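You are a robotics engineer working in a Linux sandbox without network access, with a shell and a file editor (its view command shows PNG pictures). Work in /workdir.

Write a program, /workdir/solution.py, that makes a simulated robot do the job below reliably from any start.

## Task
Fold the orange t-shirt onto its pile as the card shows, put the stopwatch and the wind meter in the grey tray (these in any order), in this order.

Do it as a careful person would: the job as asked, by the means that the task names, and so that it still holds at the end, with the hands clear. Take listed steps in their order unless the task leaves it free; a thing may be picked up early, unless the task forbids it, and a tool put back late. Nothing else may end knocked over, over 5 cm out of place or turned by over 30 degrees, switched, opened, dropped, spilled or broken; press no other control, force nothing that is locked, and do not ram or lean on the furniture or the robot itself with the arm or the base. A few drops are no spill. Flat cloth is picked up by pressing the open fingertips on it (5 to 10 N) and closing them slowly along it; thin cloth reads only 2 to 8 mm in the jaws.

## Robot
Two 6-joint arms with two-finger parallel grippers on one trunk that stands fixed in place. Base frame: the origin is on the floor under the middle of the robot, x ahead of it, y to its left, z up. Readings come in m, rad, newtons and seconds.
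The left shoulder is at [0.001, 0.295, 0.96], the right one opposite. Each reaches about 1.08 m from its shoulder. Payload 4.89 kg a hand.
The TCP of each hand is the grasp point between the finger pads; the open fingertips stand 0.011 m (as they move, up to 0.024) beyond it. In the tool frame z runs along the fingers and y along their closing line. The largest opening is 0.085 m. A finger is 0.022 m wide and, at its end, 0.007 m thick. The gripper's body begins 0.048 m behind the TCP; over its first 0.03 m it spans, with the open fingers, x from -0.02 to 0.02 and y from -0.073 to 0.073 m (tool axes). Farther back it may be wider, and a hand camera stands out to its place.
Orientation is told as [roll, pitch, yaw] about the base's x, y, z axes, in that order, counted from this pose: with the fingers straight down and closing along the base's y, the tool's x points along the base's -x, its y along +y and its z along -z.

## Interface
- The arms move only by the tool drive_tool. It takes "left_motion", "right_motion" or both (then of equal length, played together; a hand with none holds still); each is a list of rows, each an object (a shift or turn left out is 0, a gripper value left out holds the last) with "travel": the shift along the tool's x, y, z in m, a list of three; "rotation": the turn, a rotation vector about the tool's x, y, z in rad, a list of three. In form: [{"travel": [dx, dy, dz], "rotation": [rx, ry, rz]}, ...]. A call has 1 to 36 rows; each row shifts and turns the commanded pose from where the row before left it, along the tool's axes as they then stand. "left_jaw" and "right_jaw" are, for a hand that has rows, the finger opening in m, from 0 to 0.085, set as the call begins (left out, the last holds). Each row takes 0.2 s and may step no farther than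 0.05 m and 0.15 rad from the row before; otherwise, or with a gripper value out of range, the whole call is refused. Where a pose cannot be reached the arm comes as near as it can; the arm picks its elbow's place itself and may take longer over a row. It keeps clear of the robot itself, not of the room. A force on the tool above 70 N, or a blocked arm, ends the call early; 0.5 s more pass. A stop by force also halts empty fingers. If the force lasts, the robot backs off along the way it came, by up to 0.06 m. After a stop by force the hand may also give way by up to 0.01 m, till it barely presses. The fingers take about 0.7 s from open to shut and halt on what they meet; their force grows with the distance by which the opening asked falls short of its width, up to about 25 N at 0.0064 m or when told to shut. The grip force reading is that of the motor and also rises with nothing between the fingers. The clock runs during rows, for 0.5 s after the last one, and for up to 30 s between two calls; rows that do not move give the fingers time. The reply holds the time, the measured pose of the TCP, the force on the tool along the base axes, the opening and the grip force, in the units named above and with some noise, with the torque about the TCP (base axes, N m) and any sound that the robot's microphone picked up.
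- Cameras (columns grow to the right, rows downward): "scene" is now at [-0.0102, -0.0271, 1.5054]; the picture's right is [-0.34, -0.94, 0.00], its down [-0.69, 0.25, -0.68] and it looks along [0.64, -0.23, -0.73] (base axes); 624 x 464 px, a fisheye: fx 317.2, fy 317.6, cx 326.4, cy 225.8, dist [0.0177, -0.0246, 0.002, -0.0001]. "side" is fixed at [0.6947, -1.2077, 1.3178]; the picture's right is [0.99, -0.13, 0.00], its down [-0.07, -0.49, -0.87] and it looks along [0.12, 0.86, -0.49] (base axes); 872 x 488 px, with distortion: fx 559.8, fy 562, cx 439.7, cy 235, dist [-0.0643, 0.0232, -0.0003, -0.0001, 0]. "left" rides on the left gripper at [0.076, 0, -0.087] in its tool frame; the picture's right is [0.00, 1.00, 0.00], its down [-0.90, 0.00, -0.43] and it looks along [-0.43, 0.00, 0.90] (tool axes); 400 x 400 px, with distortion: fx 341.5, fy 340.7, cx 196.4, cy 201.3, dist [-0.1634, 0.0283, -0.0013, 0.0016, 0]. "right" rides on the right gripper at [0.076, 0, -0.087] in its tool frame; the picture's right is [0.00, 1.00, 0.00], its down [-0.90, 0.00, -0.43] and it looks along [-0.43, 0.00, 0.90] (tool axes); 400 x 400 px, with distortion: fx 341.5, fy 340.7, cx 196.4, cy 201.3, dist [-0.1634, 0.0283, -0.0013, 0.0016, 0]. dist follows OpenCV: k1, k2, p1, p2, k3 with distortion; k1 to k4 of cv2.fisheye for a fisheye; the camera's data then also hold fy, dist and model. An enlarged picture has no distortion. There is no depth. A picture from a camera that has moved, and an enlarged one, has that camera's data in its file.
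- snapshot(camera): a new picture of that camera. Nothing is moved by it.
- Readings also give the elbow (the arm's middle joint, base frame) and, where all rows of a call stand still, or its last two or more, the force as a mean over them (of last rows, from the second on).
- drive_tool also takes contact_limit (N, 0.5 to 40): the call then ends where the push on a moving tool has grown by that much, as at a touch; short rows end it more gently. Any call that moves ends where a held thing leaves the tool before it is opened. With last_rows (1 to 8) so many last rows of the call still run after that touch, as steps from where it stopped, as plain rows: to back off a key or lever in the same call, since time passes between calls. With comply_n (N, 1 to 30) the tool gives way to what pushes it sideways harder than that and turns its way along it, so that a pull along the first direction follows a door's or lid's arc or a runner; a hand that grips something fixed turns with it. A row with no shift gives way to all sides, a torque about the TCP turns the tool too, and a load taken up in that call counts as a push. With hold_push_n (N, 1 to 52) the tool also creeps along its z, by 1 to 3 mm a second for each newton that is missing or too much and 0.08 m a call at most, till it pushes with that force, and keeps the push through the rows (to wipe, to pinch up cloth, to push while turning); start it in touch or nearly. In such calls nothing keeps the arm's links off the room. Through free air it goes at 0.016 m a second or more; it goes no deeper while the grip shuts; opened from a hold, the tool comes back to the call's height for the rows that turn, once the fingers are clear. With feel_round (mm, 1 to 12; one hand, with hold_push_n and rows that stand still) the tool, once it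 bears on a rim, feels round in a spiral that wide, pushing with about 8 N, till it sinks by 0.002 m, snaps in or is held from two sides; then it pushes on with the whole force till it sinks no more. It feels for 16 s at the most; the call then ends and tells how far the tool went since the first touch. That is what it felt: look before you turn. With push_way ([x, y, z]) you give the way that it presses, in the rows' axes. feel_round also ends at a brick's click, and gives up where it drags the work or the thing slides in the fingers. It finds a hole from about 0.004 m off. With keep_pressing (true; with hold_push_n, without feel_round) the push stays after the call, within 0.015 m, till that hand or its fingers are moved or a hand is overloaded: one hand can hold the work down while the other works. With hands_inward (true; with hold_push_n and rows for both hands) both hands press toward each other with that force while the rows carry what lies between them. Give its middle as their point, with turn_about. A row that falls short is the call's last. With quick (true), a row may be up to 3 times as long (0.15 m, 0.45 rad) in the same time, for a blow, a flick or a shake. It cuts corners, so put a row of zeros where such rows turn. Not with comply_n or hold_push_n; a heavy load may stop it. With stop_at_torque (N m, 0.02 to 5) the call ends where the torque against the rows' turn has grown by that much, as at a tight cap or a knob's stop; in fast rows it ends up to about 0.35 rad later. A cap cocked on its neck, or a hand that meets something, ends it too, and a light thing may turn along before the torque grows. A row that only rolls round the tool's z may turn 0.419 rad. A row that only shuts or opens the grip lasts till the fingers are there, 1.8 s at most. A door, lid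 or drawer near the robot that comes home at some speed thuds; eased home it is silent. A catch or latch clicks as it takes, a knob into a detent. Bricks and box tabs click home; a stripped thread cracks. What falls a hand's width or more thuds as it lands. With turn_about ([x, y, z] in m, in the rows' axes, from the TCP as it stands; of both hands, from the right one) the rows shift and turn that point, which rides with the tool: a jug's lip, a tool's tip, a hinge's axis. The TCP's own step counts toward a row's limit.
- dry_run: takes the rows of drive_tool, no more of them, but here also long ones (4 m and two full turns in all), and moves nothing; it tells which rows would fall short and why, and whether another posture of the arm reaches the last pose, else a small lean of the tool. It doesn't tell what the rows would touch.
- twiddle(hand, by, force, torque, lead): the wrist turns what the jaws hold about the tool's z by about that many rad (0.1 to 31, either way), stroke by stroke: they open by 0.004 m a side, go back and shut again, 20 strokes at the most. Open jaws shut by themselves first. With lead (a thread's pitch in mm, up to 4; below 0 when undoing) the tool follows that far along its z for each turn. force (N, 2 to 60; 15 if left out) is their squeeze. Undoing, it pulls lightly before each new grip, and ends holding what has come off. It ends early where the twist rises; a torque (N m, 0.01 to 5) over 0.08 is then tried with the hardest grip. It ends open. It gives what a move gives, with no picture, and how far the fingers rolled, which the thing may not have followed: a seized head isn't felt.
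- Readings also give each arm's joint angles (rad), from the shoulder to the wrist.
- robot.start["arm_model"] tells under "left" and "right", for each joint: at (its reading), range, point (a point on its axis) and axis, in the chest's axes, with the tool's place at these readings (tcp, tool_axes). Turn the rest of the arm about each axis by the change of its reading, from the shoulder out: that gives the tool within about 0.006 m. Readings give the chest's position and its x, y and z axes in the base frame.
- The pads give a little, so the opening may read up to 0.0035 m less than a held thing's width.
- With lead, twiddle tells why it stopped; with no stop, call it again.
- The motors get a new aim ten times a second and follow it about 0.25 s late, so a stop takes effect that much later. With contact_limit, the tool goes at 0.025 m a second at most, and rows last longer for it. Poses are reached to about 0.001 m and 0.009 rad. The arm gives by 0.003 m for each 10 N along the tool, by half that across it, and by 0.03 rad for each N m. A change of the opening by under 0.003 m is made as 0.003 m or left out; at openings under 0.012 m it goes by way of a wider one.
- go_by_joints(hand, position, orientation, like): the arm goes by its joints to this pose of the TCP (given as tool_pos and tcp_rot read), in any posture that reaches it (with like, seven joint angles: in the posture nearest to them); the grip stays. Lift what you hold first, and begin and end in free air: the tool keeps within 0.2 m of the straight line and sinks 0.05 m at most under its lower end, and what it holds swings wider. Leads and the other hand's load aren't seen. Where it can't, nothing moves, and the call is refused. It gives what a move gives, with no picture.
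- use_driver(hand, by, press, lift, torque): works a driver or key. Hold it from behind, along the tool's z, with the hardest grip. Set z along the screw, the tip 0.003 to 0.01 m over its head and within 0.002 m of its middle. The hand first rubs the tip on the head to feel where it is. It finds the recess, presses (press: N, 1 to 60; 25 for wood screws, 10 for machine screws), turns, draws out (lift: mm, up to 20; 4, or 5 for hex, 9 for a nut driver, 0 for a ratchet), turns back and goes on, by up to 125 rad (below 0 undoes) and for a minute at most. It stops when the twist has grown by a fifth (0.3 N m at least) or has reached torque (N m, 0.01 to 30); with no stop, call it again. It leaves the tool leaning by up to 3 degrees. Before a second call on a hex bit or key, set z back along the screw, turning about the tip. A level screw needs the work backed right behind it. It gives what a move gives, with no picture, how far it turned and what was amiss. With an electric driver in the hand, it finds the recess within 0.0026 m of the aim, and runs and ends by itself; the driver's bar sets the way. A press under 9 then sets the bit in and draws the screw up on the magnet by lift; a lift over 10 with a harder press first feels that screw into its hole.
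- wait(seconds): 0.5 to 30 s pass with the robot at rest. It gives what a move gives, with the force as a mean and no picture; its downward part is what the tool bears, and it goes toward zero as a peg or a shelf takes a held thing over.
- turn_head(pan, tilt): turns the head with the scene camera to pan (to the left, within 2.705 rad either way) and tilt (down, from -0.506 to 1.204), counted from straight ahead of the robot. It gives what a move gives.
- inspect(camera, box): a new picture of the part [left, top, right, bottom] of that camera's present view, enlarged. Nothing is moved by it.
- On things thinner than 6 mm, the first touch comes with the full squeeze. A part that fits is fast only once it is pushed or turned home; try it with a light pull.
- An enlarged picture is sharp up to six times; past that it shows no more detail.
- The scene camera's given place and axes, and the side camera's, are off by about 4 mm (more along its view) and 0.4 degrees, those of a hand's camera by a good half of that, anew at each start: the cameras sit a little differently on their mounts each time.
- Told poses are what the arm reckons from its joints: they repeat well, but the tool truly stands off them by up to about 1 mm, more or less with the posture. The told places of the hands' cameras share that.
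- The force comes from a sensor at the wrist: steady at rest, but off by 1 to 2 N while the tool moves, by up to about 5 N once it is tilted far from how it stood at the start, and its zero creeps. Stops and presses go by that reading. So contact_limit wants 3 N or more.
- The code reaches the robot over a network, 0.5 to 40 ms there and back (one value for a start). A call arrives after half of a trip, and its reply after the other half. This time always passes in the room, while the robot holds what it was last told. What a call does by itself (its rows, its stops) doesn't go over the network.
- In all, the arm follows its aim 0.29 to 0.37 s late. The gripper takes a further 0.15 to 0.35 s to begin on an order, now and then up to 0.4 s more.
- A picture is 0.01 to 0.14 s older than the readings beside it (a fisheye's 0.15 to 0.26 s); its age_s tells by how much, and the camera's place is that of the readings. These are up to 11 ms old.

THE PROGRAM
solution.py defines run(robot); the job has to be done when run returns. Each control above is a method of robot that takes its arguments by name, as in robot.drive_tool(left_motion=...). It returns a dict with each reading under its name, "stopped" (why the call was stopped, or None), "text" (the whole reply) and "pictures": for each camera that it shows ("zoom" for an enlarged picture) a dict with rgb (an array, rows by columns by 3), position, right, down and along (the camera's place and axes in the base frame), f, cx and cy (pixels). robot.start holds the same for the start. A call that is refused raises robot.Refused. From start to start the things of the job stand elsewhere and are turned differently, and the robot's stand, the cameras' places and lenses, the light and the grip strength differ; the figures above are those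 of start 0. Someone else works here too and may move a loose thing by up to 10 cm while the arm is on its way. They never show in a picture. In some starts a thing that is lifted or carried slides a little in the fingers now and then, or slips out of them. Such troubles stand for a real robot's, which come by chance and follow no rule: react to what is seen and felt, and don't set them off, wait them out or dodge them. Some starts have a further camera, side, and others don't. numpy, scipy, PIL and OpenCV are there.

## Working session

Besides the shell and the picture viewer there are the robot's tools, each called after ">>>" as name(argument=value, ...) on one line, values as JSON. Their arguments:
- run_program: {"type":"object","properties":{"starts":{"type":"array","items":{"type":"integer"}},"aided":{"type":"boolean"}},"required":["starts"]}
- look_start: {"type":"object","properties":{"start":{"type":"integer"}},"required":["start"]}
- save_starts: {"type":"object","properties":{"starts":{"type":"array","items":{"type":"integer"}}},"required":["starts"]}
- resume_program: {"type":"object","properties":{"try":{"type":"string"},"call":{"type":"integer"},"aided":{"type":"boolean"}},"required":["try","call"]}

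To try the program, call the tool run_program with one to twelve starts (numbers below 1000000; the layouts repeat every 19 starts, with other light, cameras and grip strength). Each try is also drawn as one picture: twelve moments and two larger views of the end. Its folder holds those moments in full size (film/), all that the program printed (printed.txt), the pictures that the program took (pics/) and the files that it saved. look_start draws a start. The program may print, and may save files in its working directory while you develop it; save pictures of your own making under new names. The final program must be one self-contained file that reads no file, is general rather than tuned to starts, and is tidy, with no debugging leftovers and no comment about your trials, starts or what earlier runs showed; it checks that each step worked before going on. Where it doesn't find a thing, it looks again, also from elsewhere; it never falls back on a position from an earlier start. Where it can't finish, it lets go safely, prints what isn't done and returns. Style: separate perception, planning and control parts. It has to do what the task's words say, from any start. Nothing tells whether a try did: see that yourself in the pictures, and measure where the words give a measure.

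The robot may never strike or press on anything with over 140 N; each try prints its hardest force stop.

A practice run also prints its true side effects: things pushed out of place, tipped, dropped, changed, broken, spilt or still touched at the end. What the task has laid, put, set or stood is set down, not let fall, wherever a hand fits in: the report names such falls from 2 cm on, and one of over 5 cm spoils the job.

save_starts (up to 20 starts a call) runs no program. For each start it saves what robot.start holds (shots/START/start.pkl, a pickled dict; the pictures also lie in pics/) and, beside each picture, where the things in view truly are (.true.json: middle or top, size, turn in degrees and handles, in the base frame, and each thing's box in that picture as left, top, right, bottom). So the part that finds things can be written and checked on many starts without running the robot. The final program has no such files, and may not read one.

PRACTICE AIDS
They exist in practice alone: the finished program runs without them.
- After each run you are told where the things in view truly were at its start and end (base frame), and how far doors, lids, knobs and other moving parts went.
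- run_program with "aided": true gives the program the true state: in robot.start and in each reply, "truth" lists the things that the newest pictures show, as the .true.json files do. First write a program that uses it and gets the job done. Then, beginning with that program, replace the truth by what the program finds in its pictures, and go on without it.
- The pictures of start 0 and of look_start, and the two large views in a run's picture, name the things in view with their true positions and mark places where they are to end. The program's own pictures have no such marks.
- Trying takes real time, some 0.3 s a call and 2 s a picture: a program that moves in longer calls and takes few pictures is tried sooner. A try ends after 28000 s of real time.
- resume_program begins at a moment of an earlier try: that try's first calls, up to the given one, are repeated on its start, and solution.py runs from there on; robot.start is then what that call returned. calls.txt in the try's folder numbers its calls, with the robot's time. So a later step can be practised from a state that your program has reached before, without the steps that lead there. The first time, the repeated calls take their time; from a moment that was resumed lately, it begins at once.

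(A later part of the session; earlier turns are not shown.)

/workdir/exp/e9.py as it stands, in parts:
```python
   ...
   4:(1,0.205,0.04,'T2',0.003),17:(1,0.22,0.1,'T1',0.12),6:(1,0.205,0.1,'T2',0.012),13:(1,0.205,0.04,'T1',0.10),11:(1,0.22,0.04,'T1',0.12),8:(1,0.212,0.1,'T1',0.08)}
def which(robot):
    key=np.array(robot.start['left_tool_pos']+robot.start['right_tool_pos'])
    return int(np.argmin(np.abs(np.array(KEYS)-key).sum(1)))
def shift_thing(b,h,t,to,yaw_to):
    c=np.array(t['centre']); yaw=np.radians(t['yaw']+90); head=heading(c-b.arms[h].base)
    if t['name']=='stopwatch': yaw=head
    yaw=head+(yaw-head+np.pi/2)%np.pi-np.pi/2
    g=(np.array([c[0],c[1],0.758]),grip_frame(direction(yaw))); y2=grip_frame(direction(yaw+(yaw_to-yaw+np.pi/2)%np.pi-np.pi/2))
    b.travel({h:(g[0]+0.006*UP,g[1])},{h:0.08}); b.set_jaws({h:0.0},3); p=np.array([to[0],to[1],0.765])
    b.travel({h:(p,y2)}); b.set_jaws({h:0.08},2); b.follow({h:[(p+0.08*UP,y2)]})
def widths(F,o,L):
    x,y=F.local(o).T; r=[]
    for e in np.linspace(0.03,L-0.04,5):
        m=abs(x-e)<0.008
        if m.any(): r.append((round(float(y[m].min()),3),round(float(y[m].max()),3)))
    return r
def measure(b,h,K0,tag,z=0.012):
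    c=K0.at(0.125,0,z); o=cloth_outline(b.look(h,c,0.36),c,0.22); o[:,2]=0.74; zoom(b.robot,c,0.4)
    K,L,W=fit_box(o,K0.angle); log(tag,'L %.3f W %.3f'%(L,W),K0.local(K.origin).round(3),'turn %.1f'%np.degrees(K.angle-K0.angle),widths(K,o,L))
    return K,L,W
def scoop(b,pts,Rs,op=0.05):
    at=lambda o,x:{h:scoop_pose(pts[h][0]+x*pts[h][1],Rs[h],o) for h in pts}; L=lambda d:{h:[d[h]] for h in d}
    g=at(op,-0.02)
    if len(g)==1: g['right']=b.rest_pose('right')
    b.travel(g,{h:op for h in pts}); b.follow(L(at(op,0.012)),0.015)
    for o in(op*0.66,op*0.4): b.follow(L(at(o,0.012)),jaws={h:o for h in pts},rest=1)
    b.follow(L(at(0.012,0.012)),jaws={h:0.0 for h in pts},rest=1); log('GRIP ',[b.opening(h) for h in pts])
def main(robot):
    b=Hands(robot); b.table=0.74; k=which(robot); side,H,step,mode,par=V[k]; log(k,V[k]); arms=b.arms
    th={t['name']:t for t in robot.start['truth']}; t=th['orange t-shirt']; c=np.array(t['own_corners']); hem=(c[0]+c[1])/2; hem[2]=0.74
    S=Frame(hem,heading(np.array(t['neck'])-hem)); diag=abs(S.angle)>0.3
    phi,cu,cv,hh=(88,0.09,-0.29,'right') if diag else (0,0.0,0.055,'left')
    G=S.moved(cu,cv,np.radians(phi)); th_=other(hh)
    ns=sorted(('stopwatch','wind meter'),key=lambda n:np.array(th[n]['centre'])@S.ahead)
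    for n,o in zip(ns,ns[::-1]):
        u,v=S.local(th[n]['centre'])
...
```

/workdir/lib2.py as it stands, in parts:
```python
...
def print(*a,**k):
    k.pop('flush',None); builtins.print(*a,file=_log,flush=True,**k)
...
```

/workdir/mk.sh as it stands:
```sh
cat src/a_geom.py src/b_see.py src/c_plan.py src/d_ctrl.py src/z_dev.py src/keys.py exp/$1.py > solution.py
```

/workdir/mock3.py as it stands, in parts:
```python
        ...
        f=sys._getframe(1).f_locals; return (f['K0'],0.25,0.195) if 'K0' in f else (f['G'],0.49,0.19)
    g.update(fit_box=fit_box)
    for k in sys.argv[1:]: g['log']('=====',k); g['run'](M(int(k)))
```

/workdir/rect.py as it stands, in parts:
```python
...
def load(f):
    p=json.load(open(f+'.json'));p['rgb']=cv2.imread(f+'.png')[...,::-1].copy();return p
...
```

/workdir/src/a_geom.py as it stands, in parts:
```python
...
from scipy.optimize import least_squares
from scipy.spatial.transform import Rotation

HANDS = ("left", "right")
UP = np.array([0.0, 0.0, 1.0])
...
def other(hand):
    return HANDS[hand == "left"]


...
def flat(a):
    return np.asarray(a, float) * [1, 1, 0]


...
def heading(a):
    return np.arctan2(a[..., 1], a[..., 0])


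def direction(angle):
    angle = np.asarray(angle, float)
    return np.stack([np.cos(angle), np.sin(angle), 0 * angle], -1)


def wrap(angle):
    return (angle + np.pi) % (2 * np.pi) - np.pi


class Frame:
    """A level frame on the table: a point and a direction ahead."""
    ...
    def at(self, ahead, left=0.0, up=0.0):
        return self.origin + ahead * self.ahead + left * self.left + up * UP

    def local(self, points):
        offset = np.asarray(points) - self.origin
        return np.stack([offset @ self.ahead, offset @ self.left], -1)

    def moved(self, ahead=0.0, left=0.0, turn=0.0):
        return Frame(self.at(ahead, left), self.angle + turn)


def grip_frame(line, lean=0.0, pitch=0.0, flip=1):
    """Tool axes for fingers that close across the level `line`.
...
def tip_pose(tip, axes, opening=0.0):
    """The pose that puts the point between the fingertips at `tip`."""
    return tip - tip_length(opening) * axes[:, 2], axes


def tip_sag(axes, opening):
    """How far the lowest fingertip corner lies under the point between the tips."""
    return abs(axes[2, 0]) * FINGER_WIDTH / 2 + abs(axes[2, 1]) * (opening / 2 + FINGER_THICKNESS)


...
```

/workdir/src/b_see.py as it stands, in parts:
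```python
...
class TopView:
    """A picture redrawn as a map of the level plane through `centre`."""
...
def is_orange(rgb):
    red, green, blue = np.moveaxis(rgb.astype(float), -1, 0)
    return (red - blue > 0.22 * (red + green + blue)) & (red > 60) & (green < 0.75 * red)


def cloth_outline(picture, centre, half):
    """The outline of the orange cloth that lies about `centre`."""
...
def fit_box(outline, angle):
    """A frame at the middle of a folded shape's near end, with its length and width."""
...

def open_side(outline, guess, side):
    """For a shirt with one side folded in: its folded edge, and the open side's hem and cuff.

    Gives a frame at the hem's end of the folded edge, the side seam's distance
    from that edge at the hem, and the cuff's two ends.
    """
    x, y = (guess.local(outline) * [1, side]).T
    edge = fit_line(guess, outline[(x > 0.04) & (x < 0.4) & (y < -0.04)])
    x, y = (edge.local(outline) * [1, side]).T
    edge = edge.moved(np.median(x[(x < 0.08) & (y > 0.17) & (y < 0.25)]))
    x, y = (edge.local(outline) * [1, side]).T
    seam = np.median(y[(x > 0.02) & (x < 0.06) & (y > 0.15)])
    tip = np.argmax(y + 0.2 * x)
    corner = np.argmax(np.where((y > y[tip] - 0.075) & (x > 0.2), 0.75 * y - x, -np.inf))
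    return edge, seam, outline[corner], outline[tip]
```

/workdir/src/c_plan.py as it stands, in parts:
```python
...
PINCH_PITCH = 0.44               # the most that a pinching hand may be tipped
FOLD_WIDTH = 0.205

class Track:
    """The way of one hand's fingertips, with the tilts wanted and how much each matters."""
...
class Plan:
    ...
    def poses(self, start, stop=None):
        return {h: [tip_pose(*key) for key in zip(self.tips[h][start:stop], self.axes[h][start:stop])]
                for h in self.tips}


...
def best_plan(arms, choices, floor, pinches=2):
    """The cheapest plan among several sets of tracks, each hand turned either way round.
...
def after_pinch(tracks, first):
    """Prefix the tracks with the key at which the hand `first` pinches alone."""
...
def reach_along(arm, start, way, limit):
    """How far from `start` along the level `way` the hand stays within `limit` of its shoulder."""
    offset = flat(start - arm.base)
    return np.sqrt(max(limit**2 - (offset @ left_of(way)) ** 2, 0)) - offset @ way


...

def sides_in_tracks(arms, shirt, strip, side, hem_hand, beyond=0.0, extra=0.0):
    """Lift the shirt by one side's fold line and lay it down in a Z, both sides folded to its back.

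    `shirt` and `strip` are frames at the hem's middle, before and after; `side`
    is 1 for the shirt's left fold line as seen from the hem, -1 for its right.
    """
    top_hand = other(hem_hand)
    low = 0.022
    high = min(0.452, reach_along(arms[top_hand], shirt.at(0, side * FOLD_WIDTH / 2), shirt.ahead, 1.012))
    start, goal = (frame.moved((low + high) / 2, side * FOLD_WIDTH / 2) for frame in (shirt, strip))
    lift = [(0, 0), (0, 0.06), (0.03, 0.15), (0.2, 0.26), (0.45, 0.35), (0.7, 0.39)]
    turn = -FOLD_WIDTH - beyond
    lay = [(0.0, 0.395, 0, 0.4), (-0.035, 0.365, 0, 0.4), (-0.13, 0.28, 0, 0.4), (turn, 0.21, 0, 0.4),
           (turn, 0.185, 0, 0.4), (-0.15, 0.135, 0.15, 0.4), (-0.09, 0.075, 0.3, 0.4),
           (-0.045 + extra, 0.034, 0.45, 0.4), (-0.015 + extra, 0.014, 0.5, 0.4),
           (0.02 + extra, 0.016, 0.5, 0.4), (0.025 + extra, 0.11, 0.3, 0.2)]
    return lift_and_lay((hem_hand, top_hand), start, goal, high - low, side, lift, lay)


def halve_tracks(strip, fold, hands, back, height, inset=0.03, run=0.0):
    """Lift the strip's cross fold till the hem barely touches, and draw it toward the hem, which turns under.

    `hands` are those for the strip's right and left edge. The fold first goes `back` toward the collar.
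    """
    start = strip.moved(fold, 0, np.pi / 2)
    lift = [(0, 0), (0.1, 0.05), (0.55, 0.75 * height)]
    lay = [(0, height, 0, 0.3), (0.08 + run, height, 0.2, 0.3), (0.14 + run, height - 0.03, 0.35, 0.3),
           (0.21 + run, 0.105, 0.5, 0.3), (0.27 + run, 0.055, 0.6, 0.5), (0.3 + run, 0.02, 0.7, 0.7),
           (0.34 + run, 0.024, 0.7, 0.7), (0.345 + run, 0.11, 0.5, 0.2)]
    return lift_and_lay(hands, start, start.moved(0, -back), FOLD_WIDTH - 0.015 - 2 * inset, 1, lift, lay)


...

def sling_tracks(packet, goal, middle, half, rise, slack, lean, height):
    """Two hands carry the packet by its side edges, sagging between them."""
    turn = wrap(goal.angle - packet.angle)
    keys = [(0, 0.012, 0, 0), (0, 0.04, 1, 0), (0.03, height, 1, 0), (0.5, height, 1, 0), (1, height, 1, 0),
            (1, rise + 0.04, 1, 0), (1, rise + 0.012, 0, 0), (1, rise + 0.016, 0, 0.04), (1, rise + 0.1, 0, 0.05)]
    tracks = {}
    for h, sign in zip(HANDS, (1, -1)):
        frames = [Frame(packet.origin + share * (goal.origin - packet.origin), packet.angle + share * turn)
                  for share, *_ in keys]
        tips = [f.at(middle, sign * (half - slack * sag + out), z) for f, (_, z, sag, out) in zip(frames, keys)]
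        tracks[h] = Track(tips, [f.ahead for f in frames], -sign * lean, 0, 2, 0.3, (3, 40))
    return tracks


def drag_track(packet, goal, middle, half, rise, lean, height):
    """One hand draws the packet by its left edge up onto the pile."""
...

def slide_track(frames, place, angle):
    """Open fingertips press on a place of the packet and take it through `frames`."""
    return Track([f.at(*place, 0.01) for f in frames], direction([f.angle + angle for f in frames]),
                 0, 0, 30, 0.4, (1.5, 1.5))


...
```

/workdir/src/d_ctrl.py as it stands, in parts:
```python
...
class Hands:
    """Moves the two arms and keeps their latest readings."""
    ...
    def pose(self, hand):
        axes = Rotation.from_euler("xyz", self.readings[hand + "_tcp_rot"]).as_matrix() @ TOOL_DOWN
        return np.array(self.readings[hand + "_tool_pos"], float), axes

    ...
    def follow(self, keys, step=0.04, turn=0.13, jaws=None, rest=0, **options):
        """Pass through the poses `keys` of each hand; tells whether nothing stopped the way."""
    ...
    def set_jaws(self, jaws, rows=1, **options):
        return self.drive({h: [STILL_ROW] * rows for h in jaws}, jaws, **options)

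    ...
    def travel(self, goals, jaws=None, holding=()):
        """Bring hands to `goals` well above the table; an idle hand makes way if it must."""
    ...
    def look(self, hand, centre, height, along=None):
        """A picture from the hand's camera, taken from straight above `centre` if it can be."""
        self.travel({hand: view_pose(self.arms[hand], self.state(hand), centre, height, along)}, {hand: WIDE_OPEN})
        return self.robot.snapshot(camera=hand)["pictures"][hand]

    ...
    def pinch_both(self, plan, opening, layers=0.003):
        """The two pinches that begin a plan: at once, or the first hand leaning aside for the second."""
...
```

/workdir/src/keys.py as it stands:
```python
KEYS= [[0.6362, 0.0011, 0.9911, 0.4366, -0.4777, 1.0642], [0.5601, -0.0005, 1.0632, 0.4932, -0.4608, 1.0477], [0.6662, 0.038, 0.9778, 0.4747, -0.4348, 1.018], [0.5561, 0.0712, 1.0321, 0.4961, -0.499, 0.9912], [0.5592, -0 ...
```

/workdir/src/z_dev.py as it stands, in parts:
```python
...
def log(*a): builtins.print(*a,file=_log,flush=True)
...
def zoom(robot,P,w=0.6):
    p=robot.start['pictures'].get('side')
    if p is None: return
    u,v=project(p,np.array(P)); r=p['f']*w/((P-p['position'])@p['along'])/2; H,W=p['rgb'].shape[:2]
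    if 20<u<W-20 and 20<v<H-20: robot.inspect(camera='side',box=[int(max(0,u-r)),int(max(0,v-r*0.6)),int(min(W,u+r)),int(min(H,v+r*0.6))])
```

View /tmp/s.png

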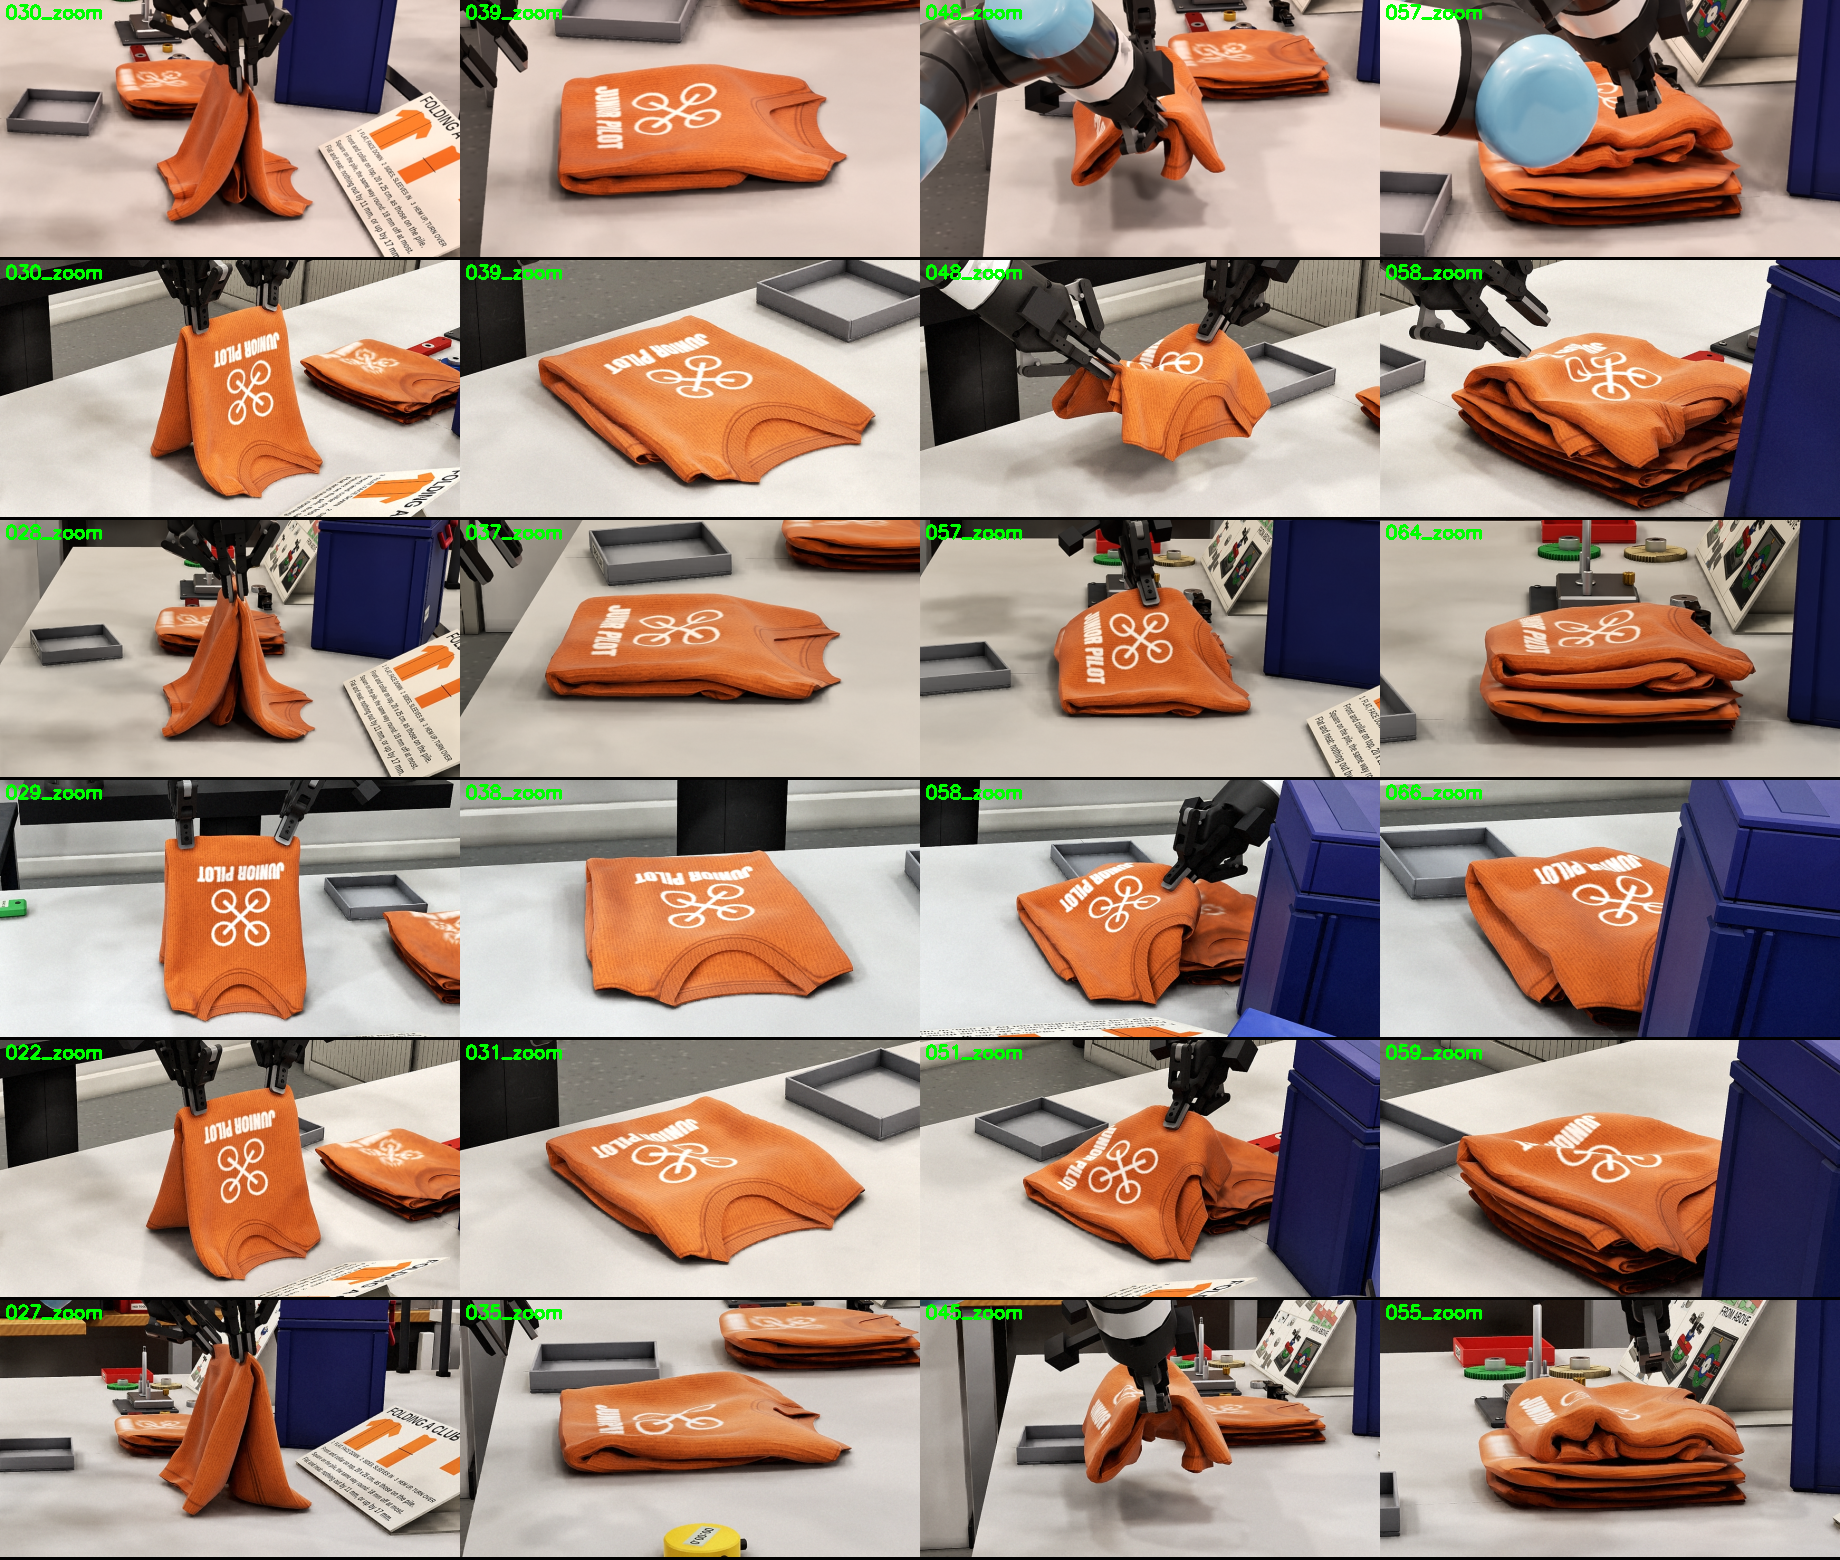

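```bash
cd /workdir; python3 - <<'E'
s=open('src/c_plan.py').read()
s=s.replace("FOLD_WIDTH = 0.205","FOLD_WIDTH = 0.194")
s=s.replace("def sides_in_tracks(arms, shirt, strip, side, hem_hand, beyond=0.0, extra=0.0):","def sides_in_tracks(arms, shirt, strip, side, hem_hand, beyond=0.0, extra=0.0, up=0.0):")
s=s.replace('''    lay = [(0.0, 0.395, 0, 0.4), (-0.035, 0.365, 0, 0.4), (-0.13, 0.28, 0, 0.4), (turn, 0.21, 0, 0.4),
           (turn, 0.185, 0, 0.4), (-0.15, 0.135, 0.15, 0.4), (-0.09, 0.075, 0.3, 0.4),
           (-0.045 + extra, 0.034, 0.45, 0.4),''','''    lay = [(0.0, 0.39, 0, 0.4), (-0.035, 0.36, 0, 0.4), (-0.13, 0.275, 0, 0.4), (turn, 0.21 + up, 0, 0.4),
           (turn, 0.185 + up, 0, 0.4), (-0.15, 0.135 + up, 0.15, 0.4), (-0.09, 0.075 + up, 0.3, 0.4),
           (-0.045 + extra, 0.034 + up / 2, 0.45, 0.4),''')
s=s.replace("def halve_tracks(strip, fold, hands, back, height, inset=0.03, run=0.0):","def halve_tracks(strip, width, fold, hands, back, height, inset=0.03, run=0.0):").replace("FOLD_WIDTH - 0.015 - 2 * inset","width - 2 * inset")
a=s.index('def sling_tracks'); b=s.index('def slide_track')
s=s[:a]+'''def drag_track(packet, goal, grip, half, rise, lean, height):
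    """One hand draws the packet by its left shoulder up over the pile's near right corner."""
    start, end = packet.at(grip, half), goal.at(grip, half)
    far = np.linalg.norm(end - start)
    keys = [(0, 0.012), (0.004, 0.045), (0.03, height), (0.16, height), (far - 0.08, rise + 0.032),
            (far - 0.02, rise + 0.024), (far, rise + 0.018)]
    tips = [start + (end - start) * done / far + z * UP for done, z in keys]
    tips += [goal.at(grip, half + 0.04, rise + 0.022), goal.at(grip - 0.02, half + 0.045, rise + 0.11)]
    lines = direction(packet.angle + np.r_[0, 0, 0.2, 0.7, [1] * 5] * wrap(goal.angle - packet.angle))
    return Track(tips, lines, -lean, 0, 2, 0.3, (3, 40))


'''+s[b:]
s=s.replace("f.at(*place, 0.01)","f.at(*place, height)").replace("def slide_track(frames, place, angle):","def slide_track(frames, place, angle, height):")
open('src/c_plan.py','w').write(s)
s=open('src/b_see.py').read()
a=s.index('def open_side')
s=s[:a]+'''def print_points(picture, centre, half):
    """The points of the white print on the orange cloth that lies about `centre`."""
    view = TopView(picture, centre, half)
    orange = is_orange(view.rgb).astype("u1")
    cloth = cv2.erode(cv2.morphologyEx(orange, cv2.MORPH_CLOSE, np.ones((13, 13))), np.ones((5, 5)))
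    blue = view.rgb[..., 2].astype(float)
    base = np.median(blue[orange > 0])
    return view.points[(cloth > 0) & (blue > base + 0.5 * (np.percentile(blue[cloth > 0], 99) - base))]


def match_print(marks, points, guess):
    """The frame in which the points seen lie as the known `marks` do."""
    tree = cKDTree(marks)

    def misses(x):
        return tree.query(Frame(guess.at(x[0], x[1]), guess.angle + x[2]).local(points[::2]))[0]

    best = None
    for turn in np.radians([-16, -8, 0, 8, 16]):
        frame = Frame(guess.origin, guess.angle + turn)
        shift = guess.local(np.median(points, 0) - frame.at(*np.median(marks, 0)) + guess.origin)
        fit = least_squares(misses, [*shift, turn], loss="cauchy", f_scale=0.002, x_scale=[0.01, 0.01, 0.1], diff_step=None)
        if best is None or fit.cost < best.cost:
            best = fit
    return Frame(guess.at(*best.x[:2]), guess.angle + best.x[2]), np.mean(best.fun < 0.002)
'''
open('src/b_see.py','w').write(s)
s=open('src/a_geom.py').read()
s=s.replace("from scipy.spatial.transform","from scipy.spatial import cKDTree\nfrom scipy.spatial.transform")
open('src/a_geom.py','w').write(s)
E
python3 - <<'E'
import json,cv2,numpy as np,glob
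exec(open('/workdir/src/a_geom.py').read()); exec(open('/workdir/src/b_see.py').read())
def pic(f):
    j=json.load(open(f[:-4]+'.json')); j['rgb']=cv2.imread(f)[...,::-1]; return j
for k in (3,5,9):
    fs=sorted(glob.glob(f'/workdir/runs/012_start{k}/pics/*left.png'))[-2:]
    c=np.array([0.97,-0.23+0.11,0.752]); o=cloth_outline(pic(fs[0]),c,0.22); o[:,2]=0.74; K,L,W=fit_box(o,0)
    c[2]=0.76; m=K.local(print_points(pic(fs[0]),c,0.16)); pile=Frame([0.848,0.179,0.74],0)
    p=print_points(pic(fs[1]),pile.at(0.12,0,0.062),0.16); F,q=match_print(m,p,pile); print(k,len(m),len(p),pile.local(F.origin),np.degrees(F.angle),q,L,W)
E
```

```text
3 1426 1362 [0.00655798 0.00814418] 4.811044659984088 0.9632892804698973 0.24630000000000024 0.19800000000000018
5 1466 1591 [ 0.00462257 -0.00707242] 6.872515224238022 0.7989949748743719 0.24499109569780259 0.20600267751634227
9 1326 1459 [0.00569113 0.00681852] 3.8208822101497892 0.7890410958904109 0.25608000000000025 0.20250000000000018
```

```bash
cd /workdir; python3 - <<'E'
s=open('exp/e9.py').read()
s='''# side, up, H, inset, grip, lift, press
V={0:(-1,0.0,0.198,0.03,0.2,0.075,2),1:(-1,0.012,0.198,0.045,0.2,0.095,2),2:(-1,0.024,0.205,0.045,0.185,0.085,3),3:(-1,0.012,0.198,0.02,0.21,0.085,1.5),9:(-1,0.012,0.205,0.06,0.2,0.11,3),5:(1,0.012,0.198,0.03,0.2,0.085,4),
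   4:(1,0.0,0.198,0.045,0.19,0.095,2),17:(1,0.024,0.198,0.03,0.2,0.085,2),6:(1,0.012,0.192,0.045,0.21,0.075,3),13:(1,0.012,0.198,0.045,0.2,0.085,2),11:(1,0.012,0.192,0.03,0.2,0.1,2),8:(1,0.0,0.198,0.02,0.19,0.085,3)}
'''+s[s.index('def which'):s.index('def main')]
s=s.replace("c=K0.at(0.125,0,z); o=cloth_outline(b.look(h,c,0.36),c,0.22);","c=K0.at(0.125,0,z); b.pic=b.look(h,c,0.36); o=cloth_outline(b.pic,c,0.22);").replace(",widths(K,o,L))\n    return",",[round(y-x,3) for x,y in widths(K,o,L)])\n    return")
s+='''def slide(b,hs,K,T,place,z,press):
    c0,c1=K.at(0.125),T.at(0.125); fr=[]
    for s in np.linspace(0,1,7): fr.append(Frame(c0+s*(c1-c0),K.angle+s*wrap(T.angle-K.angle)).moved(-0.125))
    P=best_plan(b.arms,[({h:slide_track(fr,place,a,z)},h) for a in (0,np.pi/2) for h in hs],0.75,7); op=0.08; h=P.first
    ps=[tip_pose(p+(tip_sag(R,op)-0.002)*UP,R,op) for p,R in zip(P.tips[h],P.axes[h])]
    b.travel({h:(ps[0][0]+0.03*UP,ps[0][1])},{h:op}); b.follow({h:[(ps[0][0]+0.006*UP,ps[0][1])]},0.01); b.set_jaws({h:op},6,hold_push_n=press)
    dz=b.pose(h)[0][2]-ps[0][0][2]; log('PRESS dz %.4f'%dz); b.follow({h:[(p+dz*UP,R) for p,R in ps[1:]]},0.02,0.07)
    p,R=b.pose(h); b.follow({h:[(p+0.08*UP,R)]})
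def move_tray(b,wall,to,line):
    h='left'; R=grip_frame(line); b.travel({h:tip_pose(wall+0.012*UP,R,0.03)},{h:0.03}); b.set_jaws({h:0.0},3)
    b.follow({h:[tip_pose(p+0.018*UP,R,0.03) for p in (wall,to)]+[tip_pose(to+0.012*UP,R,0.03)]},0.03); b.set_jaws({h:0.03},2); b.follow({h:[tip_pose(to+0.08*UP,R,0.03)]})
def main(robot):
    b=Hands(robot); b.table=0.74; k=which(robot); side,up,H,inset,grip,lift,press=V[k]; log(k,V[k]); arms=b.arms
    th={t['name']:t for t in robot.start['truth']}; t=th['orange t-shirt']; c=np.array(t['own_corners']); hem=(c[0]+c[1])/2; hem[2]=0.74
    S=Frame(hem,heading(np.array(t['neck'])-hem)); diag=abs(S.angle)>0.3
    phi,cu,cv,hh=(88,0.1,-0.29,'right') if diag else (0,0.0,0.07,'left')
    G=S.moved(cu,cv,np.radians(phi)); th_=other(hh)
    ns=sorted(('stopwatch','wind meter'),key=lambda n:np.array(th[n]['centre'])@S.ahead)
    for n,o in zip(ns,ns[::-1]):
        u,v=S.local(th[n]['centre'])
        if diag and v>-0.37 and u<0.27:
            to=max([S.at(0.05,0.77),S.at(0.15,0.77)],key=lambda p:np.linalg.norm(flat(p-th[o]['centre'])))
            shift_thing(b,'left',th[n],to,S.angle+np.pi/2); th[n]['centre']=to
    t=th['open day tray']; a=S.angle+(np.radians(t['yaw'])-S.angle+np.pi/4)%(np.pi/2)-np.pi/4; Y=Frame([*t['centre'][:2],0.74],a)
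    move_tray(b,Y.at(0,0.0675),Y.at(0,0.0675)+S.at(0.085,0.59)-Y.origin,Y.ahead)
    P=best_plan(arms,[after_pinch(sides_in_tracks(arms,S,G,side,hh,0.025,0.005,up),hh)],0.75)
    b.pinch_both(P,0.036); b.follow(P.poses(2,8),0.04,rest=2); c=G.at(0.25,0,0.005)
    b.follow(P.poses(8,12),0.03); b.follow(P.poses(12,16),0.025)
    b.set_jaws({h:0.018 for h in HANDS}); b.follow(P.poses(16))
    o=cloth_outline(b.look(th_,c,0.5,G.ahead),c,0.33); o[:,2]=0.74
    F,L,W=fit_box(o,G.angle); log('STRIP L %.3f W %.3f'%(L,W),G.local(F.origin).round(3),'turn %.1f'%np.degrees(F.angle-G.angle),widths(G,o,L))
    fold=0.226
    if diag: hands,back=HANDS,0.13
    else: hands=HANDS[::-1]; back=min(0.1,reach_along(arms['left'],F.at(fold,W/2-inset),F.ahead,1.065))
    P=best_plan(arms,[after_pinch(halve_tracks(F,W,fold,hands,back,H,inset),f) for f in ('right',)],0.755)
    K0=F.moved(fold+back-0.315); log('WAVE back %.3f'%back)
    b.pinch_both(P,0.036,0.006)
    b.follow(P.poses(2,8),0.04); b.follow(P.poses(8,10),0.025)
    b.set_jaws({h:0.024 for h in HANDS}); b.follow(P.poses(10),0.025)
    K,L,W=measure(b,'left',K0,'PACKET'); pile=S.moved(0.972-0.124-0.609,0.409); mid=0.13
    T=pile.moved(-0.255,-0.285); slide(b,['left'],K,T,(mid,0),0.01,4)
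    K,L,W=measure(b,'left',T,'SLID '); h='left'; marks=K.local(print_points(b.pic,K.at(0.12,0,0.018),0.16)); goal=pile.moved(0.122-L/2+0.003)
    P=best_plan(arms,[({h:drag_track(K,goal,grip,W/2-0.017,0.042,0.8,lift)},h)],0.745,0)
    log('TILT ',np.degrees(P.tilts[:,:,[0,4,6]]).round().tolist())
    scoop(b,{h:(K.at(grip,W/2,0.0015),-K.left)},{h:P.axes[h][0]})
    b.follow(P.poses(1,4),0.02); zoom(robot,pile.at(0,-0.1,0.05),0.55); b.follow(P.poses(4,7),0.02)
    b.set_jaws({h:0.025}); b.follow(P.poses(7),0.02)
    for i in range(2):
        measure(b,'left',pile,'PILED',0.055)
        K,q=match_print(marks,print_points(b.pic,pile.at(0.12,0,0.06),0.16),goal); log('PRINT',goal.local(K.origin).round(3),'turn %.1f q %.2f'%(np.degrees(K.angle-goal.angle),q))
        if i==0: slide(b,['left'],K,goal,(0.12,0),0.052,press)
def run(robot):
    try: main(robot)
    except Exception:
        import traceback; log(traceback.format_exc())
'''
open('exp/e10.py','w').write(s)
m=open('mock3.py').read()
m=m.replace("g.update(fit_box=fit_box)","g.update(fit_box=fit_box,print_points=lambda *a:np.zeros((3,3)),match_print=lambda m,p,G:(G.moved(0.01,0.01,0.1),1))")
open('mock3.py','w').write(m)
E
sh mk.sh e10; time python3 mock3.py 0 9 5 4 17 6 13 8; grep -E "^(=====|PLAN|WARN|TILT|WAVE|Trace|  File|[A-Za-z]*Error|Trouble)" /tmp/m/log.txt | cut -c1-90
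```

```text
===== 0
PLAN cost 0.66 slack -0.000 {'left': -1, 'right': 1} left cpu 6.5
PLAN cost 0.14 slack -0.000 {'right': 1, 'left': -1} right cpu 1.6
WAVE back 0.100
PLAN cost 0.00 slack 0.012 {'left': 1} left cpu 0.0
PLAN cost 0.04 slack -0.000 {'left': 1} left cpu 0.0
TILT  [[[-46.0, -46.0, -46.0], [17.0, 17.0, 17.0]]]
PLAN cost 0.01 slack -0.000 {'left': 1} left cpu 0.0
WARN left [-0.     0.856  0.118]
WARN left [-0.     0.9    1.272]
===== 9
PLAN cost 0.68 slack -0.000 {'left': -1, 'right': 1} left cpu 7.4
PLAN cost 0.23 slack -0.000 {'right': 1, 'left': -1} right cpu 3.2
WAVE back 0.100
PLAN cost 0.00 slack 0.012 {'left': 1} left cpu 0.0
PLAN cost 0.04 slack -0.000 {'left': 1} left cpu 0.0
TILT  [[[-46.0, -46.0, -46.0], [17.0, 17.0, 17.0]]]
PLAN cost 0.01 slack -0.000 {'left': 1} left cpu 0.0
WARN left [-0.     0.856  0.119]
WARN left [-0.     0.9    1.272]
===== 5
PLAN cost 0.46 slack -0.000 {'left': 1, 'right': 1} left cpu 5.9
PLAN cost 0.14 slack -0.000 {'right': 1, 'left': -1} right cpu 2.3
WAVE back 0.100
PLAN cost 0.00 slack 0.012 {'left': 1} left cpu 0.0
PLAN cost 0.04 slack -0.000 {'left': 1} left cpu 0.0
TILT  [[[-46.0, -46.0, -46.0], [17.0, 17.0, 17.0]]]
PLAN cost 0.01 slack -0.000 {'left': 1} left cpu 0.1
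WARN left [-0.     0.856  0.118]
WARN left [-0.     0.9    1.272]
===== 4
PLAN cost 0.45 slack -0.000 {'left': -1, 'right': 1} left cpu 6.9
PLAN cost 0.27 slack -0.000 {'right': 1, 'left': -1} right cpu 2.4
WAVE back 0.100
PLAN cost 0.00 slack -0.000 {'left': 1} left cpu 0.1
PLAN cost 0.03 slack -0.000 {'left': 1} left cpu 0.0
TILT  [[[-46.0, -46.0, -46.0], [15.0, 15.0, 15.0]]]
PLAN cost 0.02 slack -0.000 {'left': 1} left cpu 0.0
WARN left [-0.001  0.856  0.173]
WARN left [-1.000e-03  9.000e-01  1.278e+00]
===== 17
PLAN cost 0.49 slack -0.000 {'left': 1, 'right': 1} left cpu 5.6
WARN gap 0.023
PLAN cost 1.38 slack -0.001 {'right': 1, 'left': 1} right cpu 3.4
WAVE back 0.094
PLAN cost 0.03 slack -0.000 {'left': 1} left cpu 0.1
PLAN cost 0.04 slack -0.000 {'left': 1} left cpu 0.0
TILT  [[[-46.0, -46.0, -46.0], [19.0, 19.0, 19.0]]]
PLAN cost 0.04 slack -0.000 {'left': 1} left cpu 0.0
WARN left [-0.     0.856  0.228]
WARN left [-0.     0.9    0.958]
===== 6
PLAN cost 0.52 slack -0.000 {'left': -1, 'right': 1} left cpu 8.3
PLAN cost 3.74 slack -0.002 {'right': 1, 'left': -1} right cpu 3.6
WAVE back 0.083
PLAN cost 0.02 slack -0.000 {'left': 1} left cpu 0.1
PLAN cost 0.06 slack -0.000 {'left': -1} left cpu 0.0
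TILT  [[[-46.0, -46.0, -46.0], [22.0, 22.0, 22.0]]]
PLAN cost 0.04 slack -0.000 {'left': 1} left cpu 0.1
WARN left [-0.     0.856  0.227]
WARN left [-0.     0.9    0.958]
===== 13
PLAN cost 0.73 slack -0.000 {'right': 1, 'left': 1} right cpu 5.8
PLAN cost 0.12 slack -0.000 {'left': 1, 'right': -1} right cpu 1.9
WAVE back 0.130
PLAN cost 0.00 slack 0.044 {'left': 1} left cpu 0.0
PLAN cost 0.00 slack 0.023 {'left': 1} left cpu 0.0
TILT  [[[-46.0, -46.0, -46.0], [0.0, 0.0, 0.0]]]
PLAN cost 0.00 slack 0.044 {'left': 1} left cpu 0.0
===== 8
PLAN cost 0.72 slack -0.000 {'right': 1, 'left': -1} right cpu 9.0
PLAN cost 0.09 slack -0.000 {'left': 1, 'right': -1} right cpu 2.3
WAVE back 0.130
PLAN cost 0.00 slack 0.044 {'left': 1} left cpu 0.0
PLAN cost 0.00 slack 0.023 {'left': 1} left cpu 0.0
TILT  [[[-46.0, -46.0, -46.0], [0.0, 0.0, 0.0]]]
PLAN cost 0.00 slack 0.044 {'left': 1} left cpu 0.0
real	0m44.490s
user	1m17.766s
sys	0m2.379s
```

```bash
cd /workdir; sed -i 's/p,R=b.pose(h); b.follow({h:\[(p+0.08\*UP,R)\]})/p,R=b.pose(h); b.follow({h:[(p+0.015*UP,R),(p+0.015*UP-0.07*R[:,2],R)]})/' exp/e10.py; sh mk.sh e10; grep -c "0.07\*R" solution.py
```

```text
1
```

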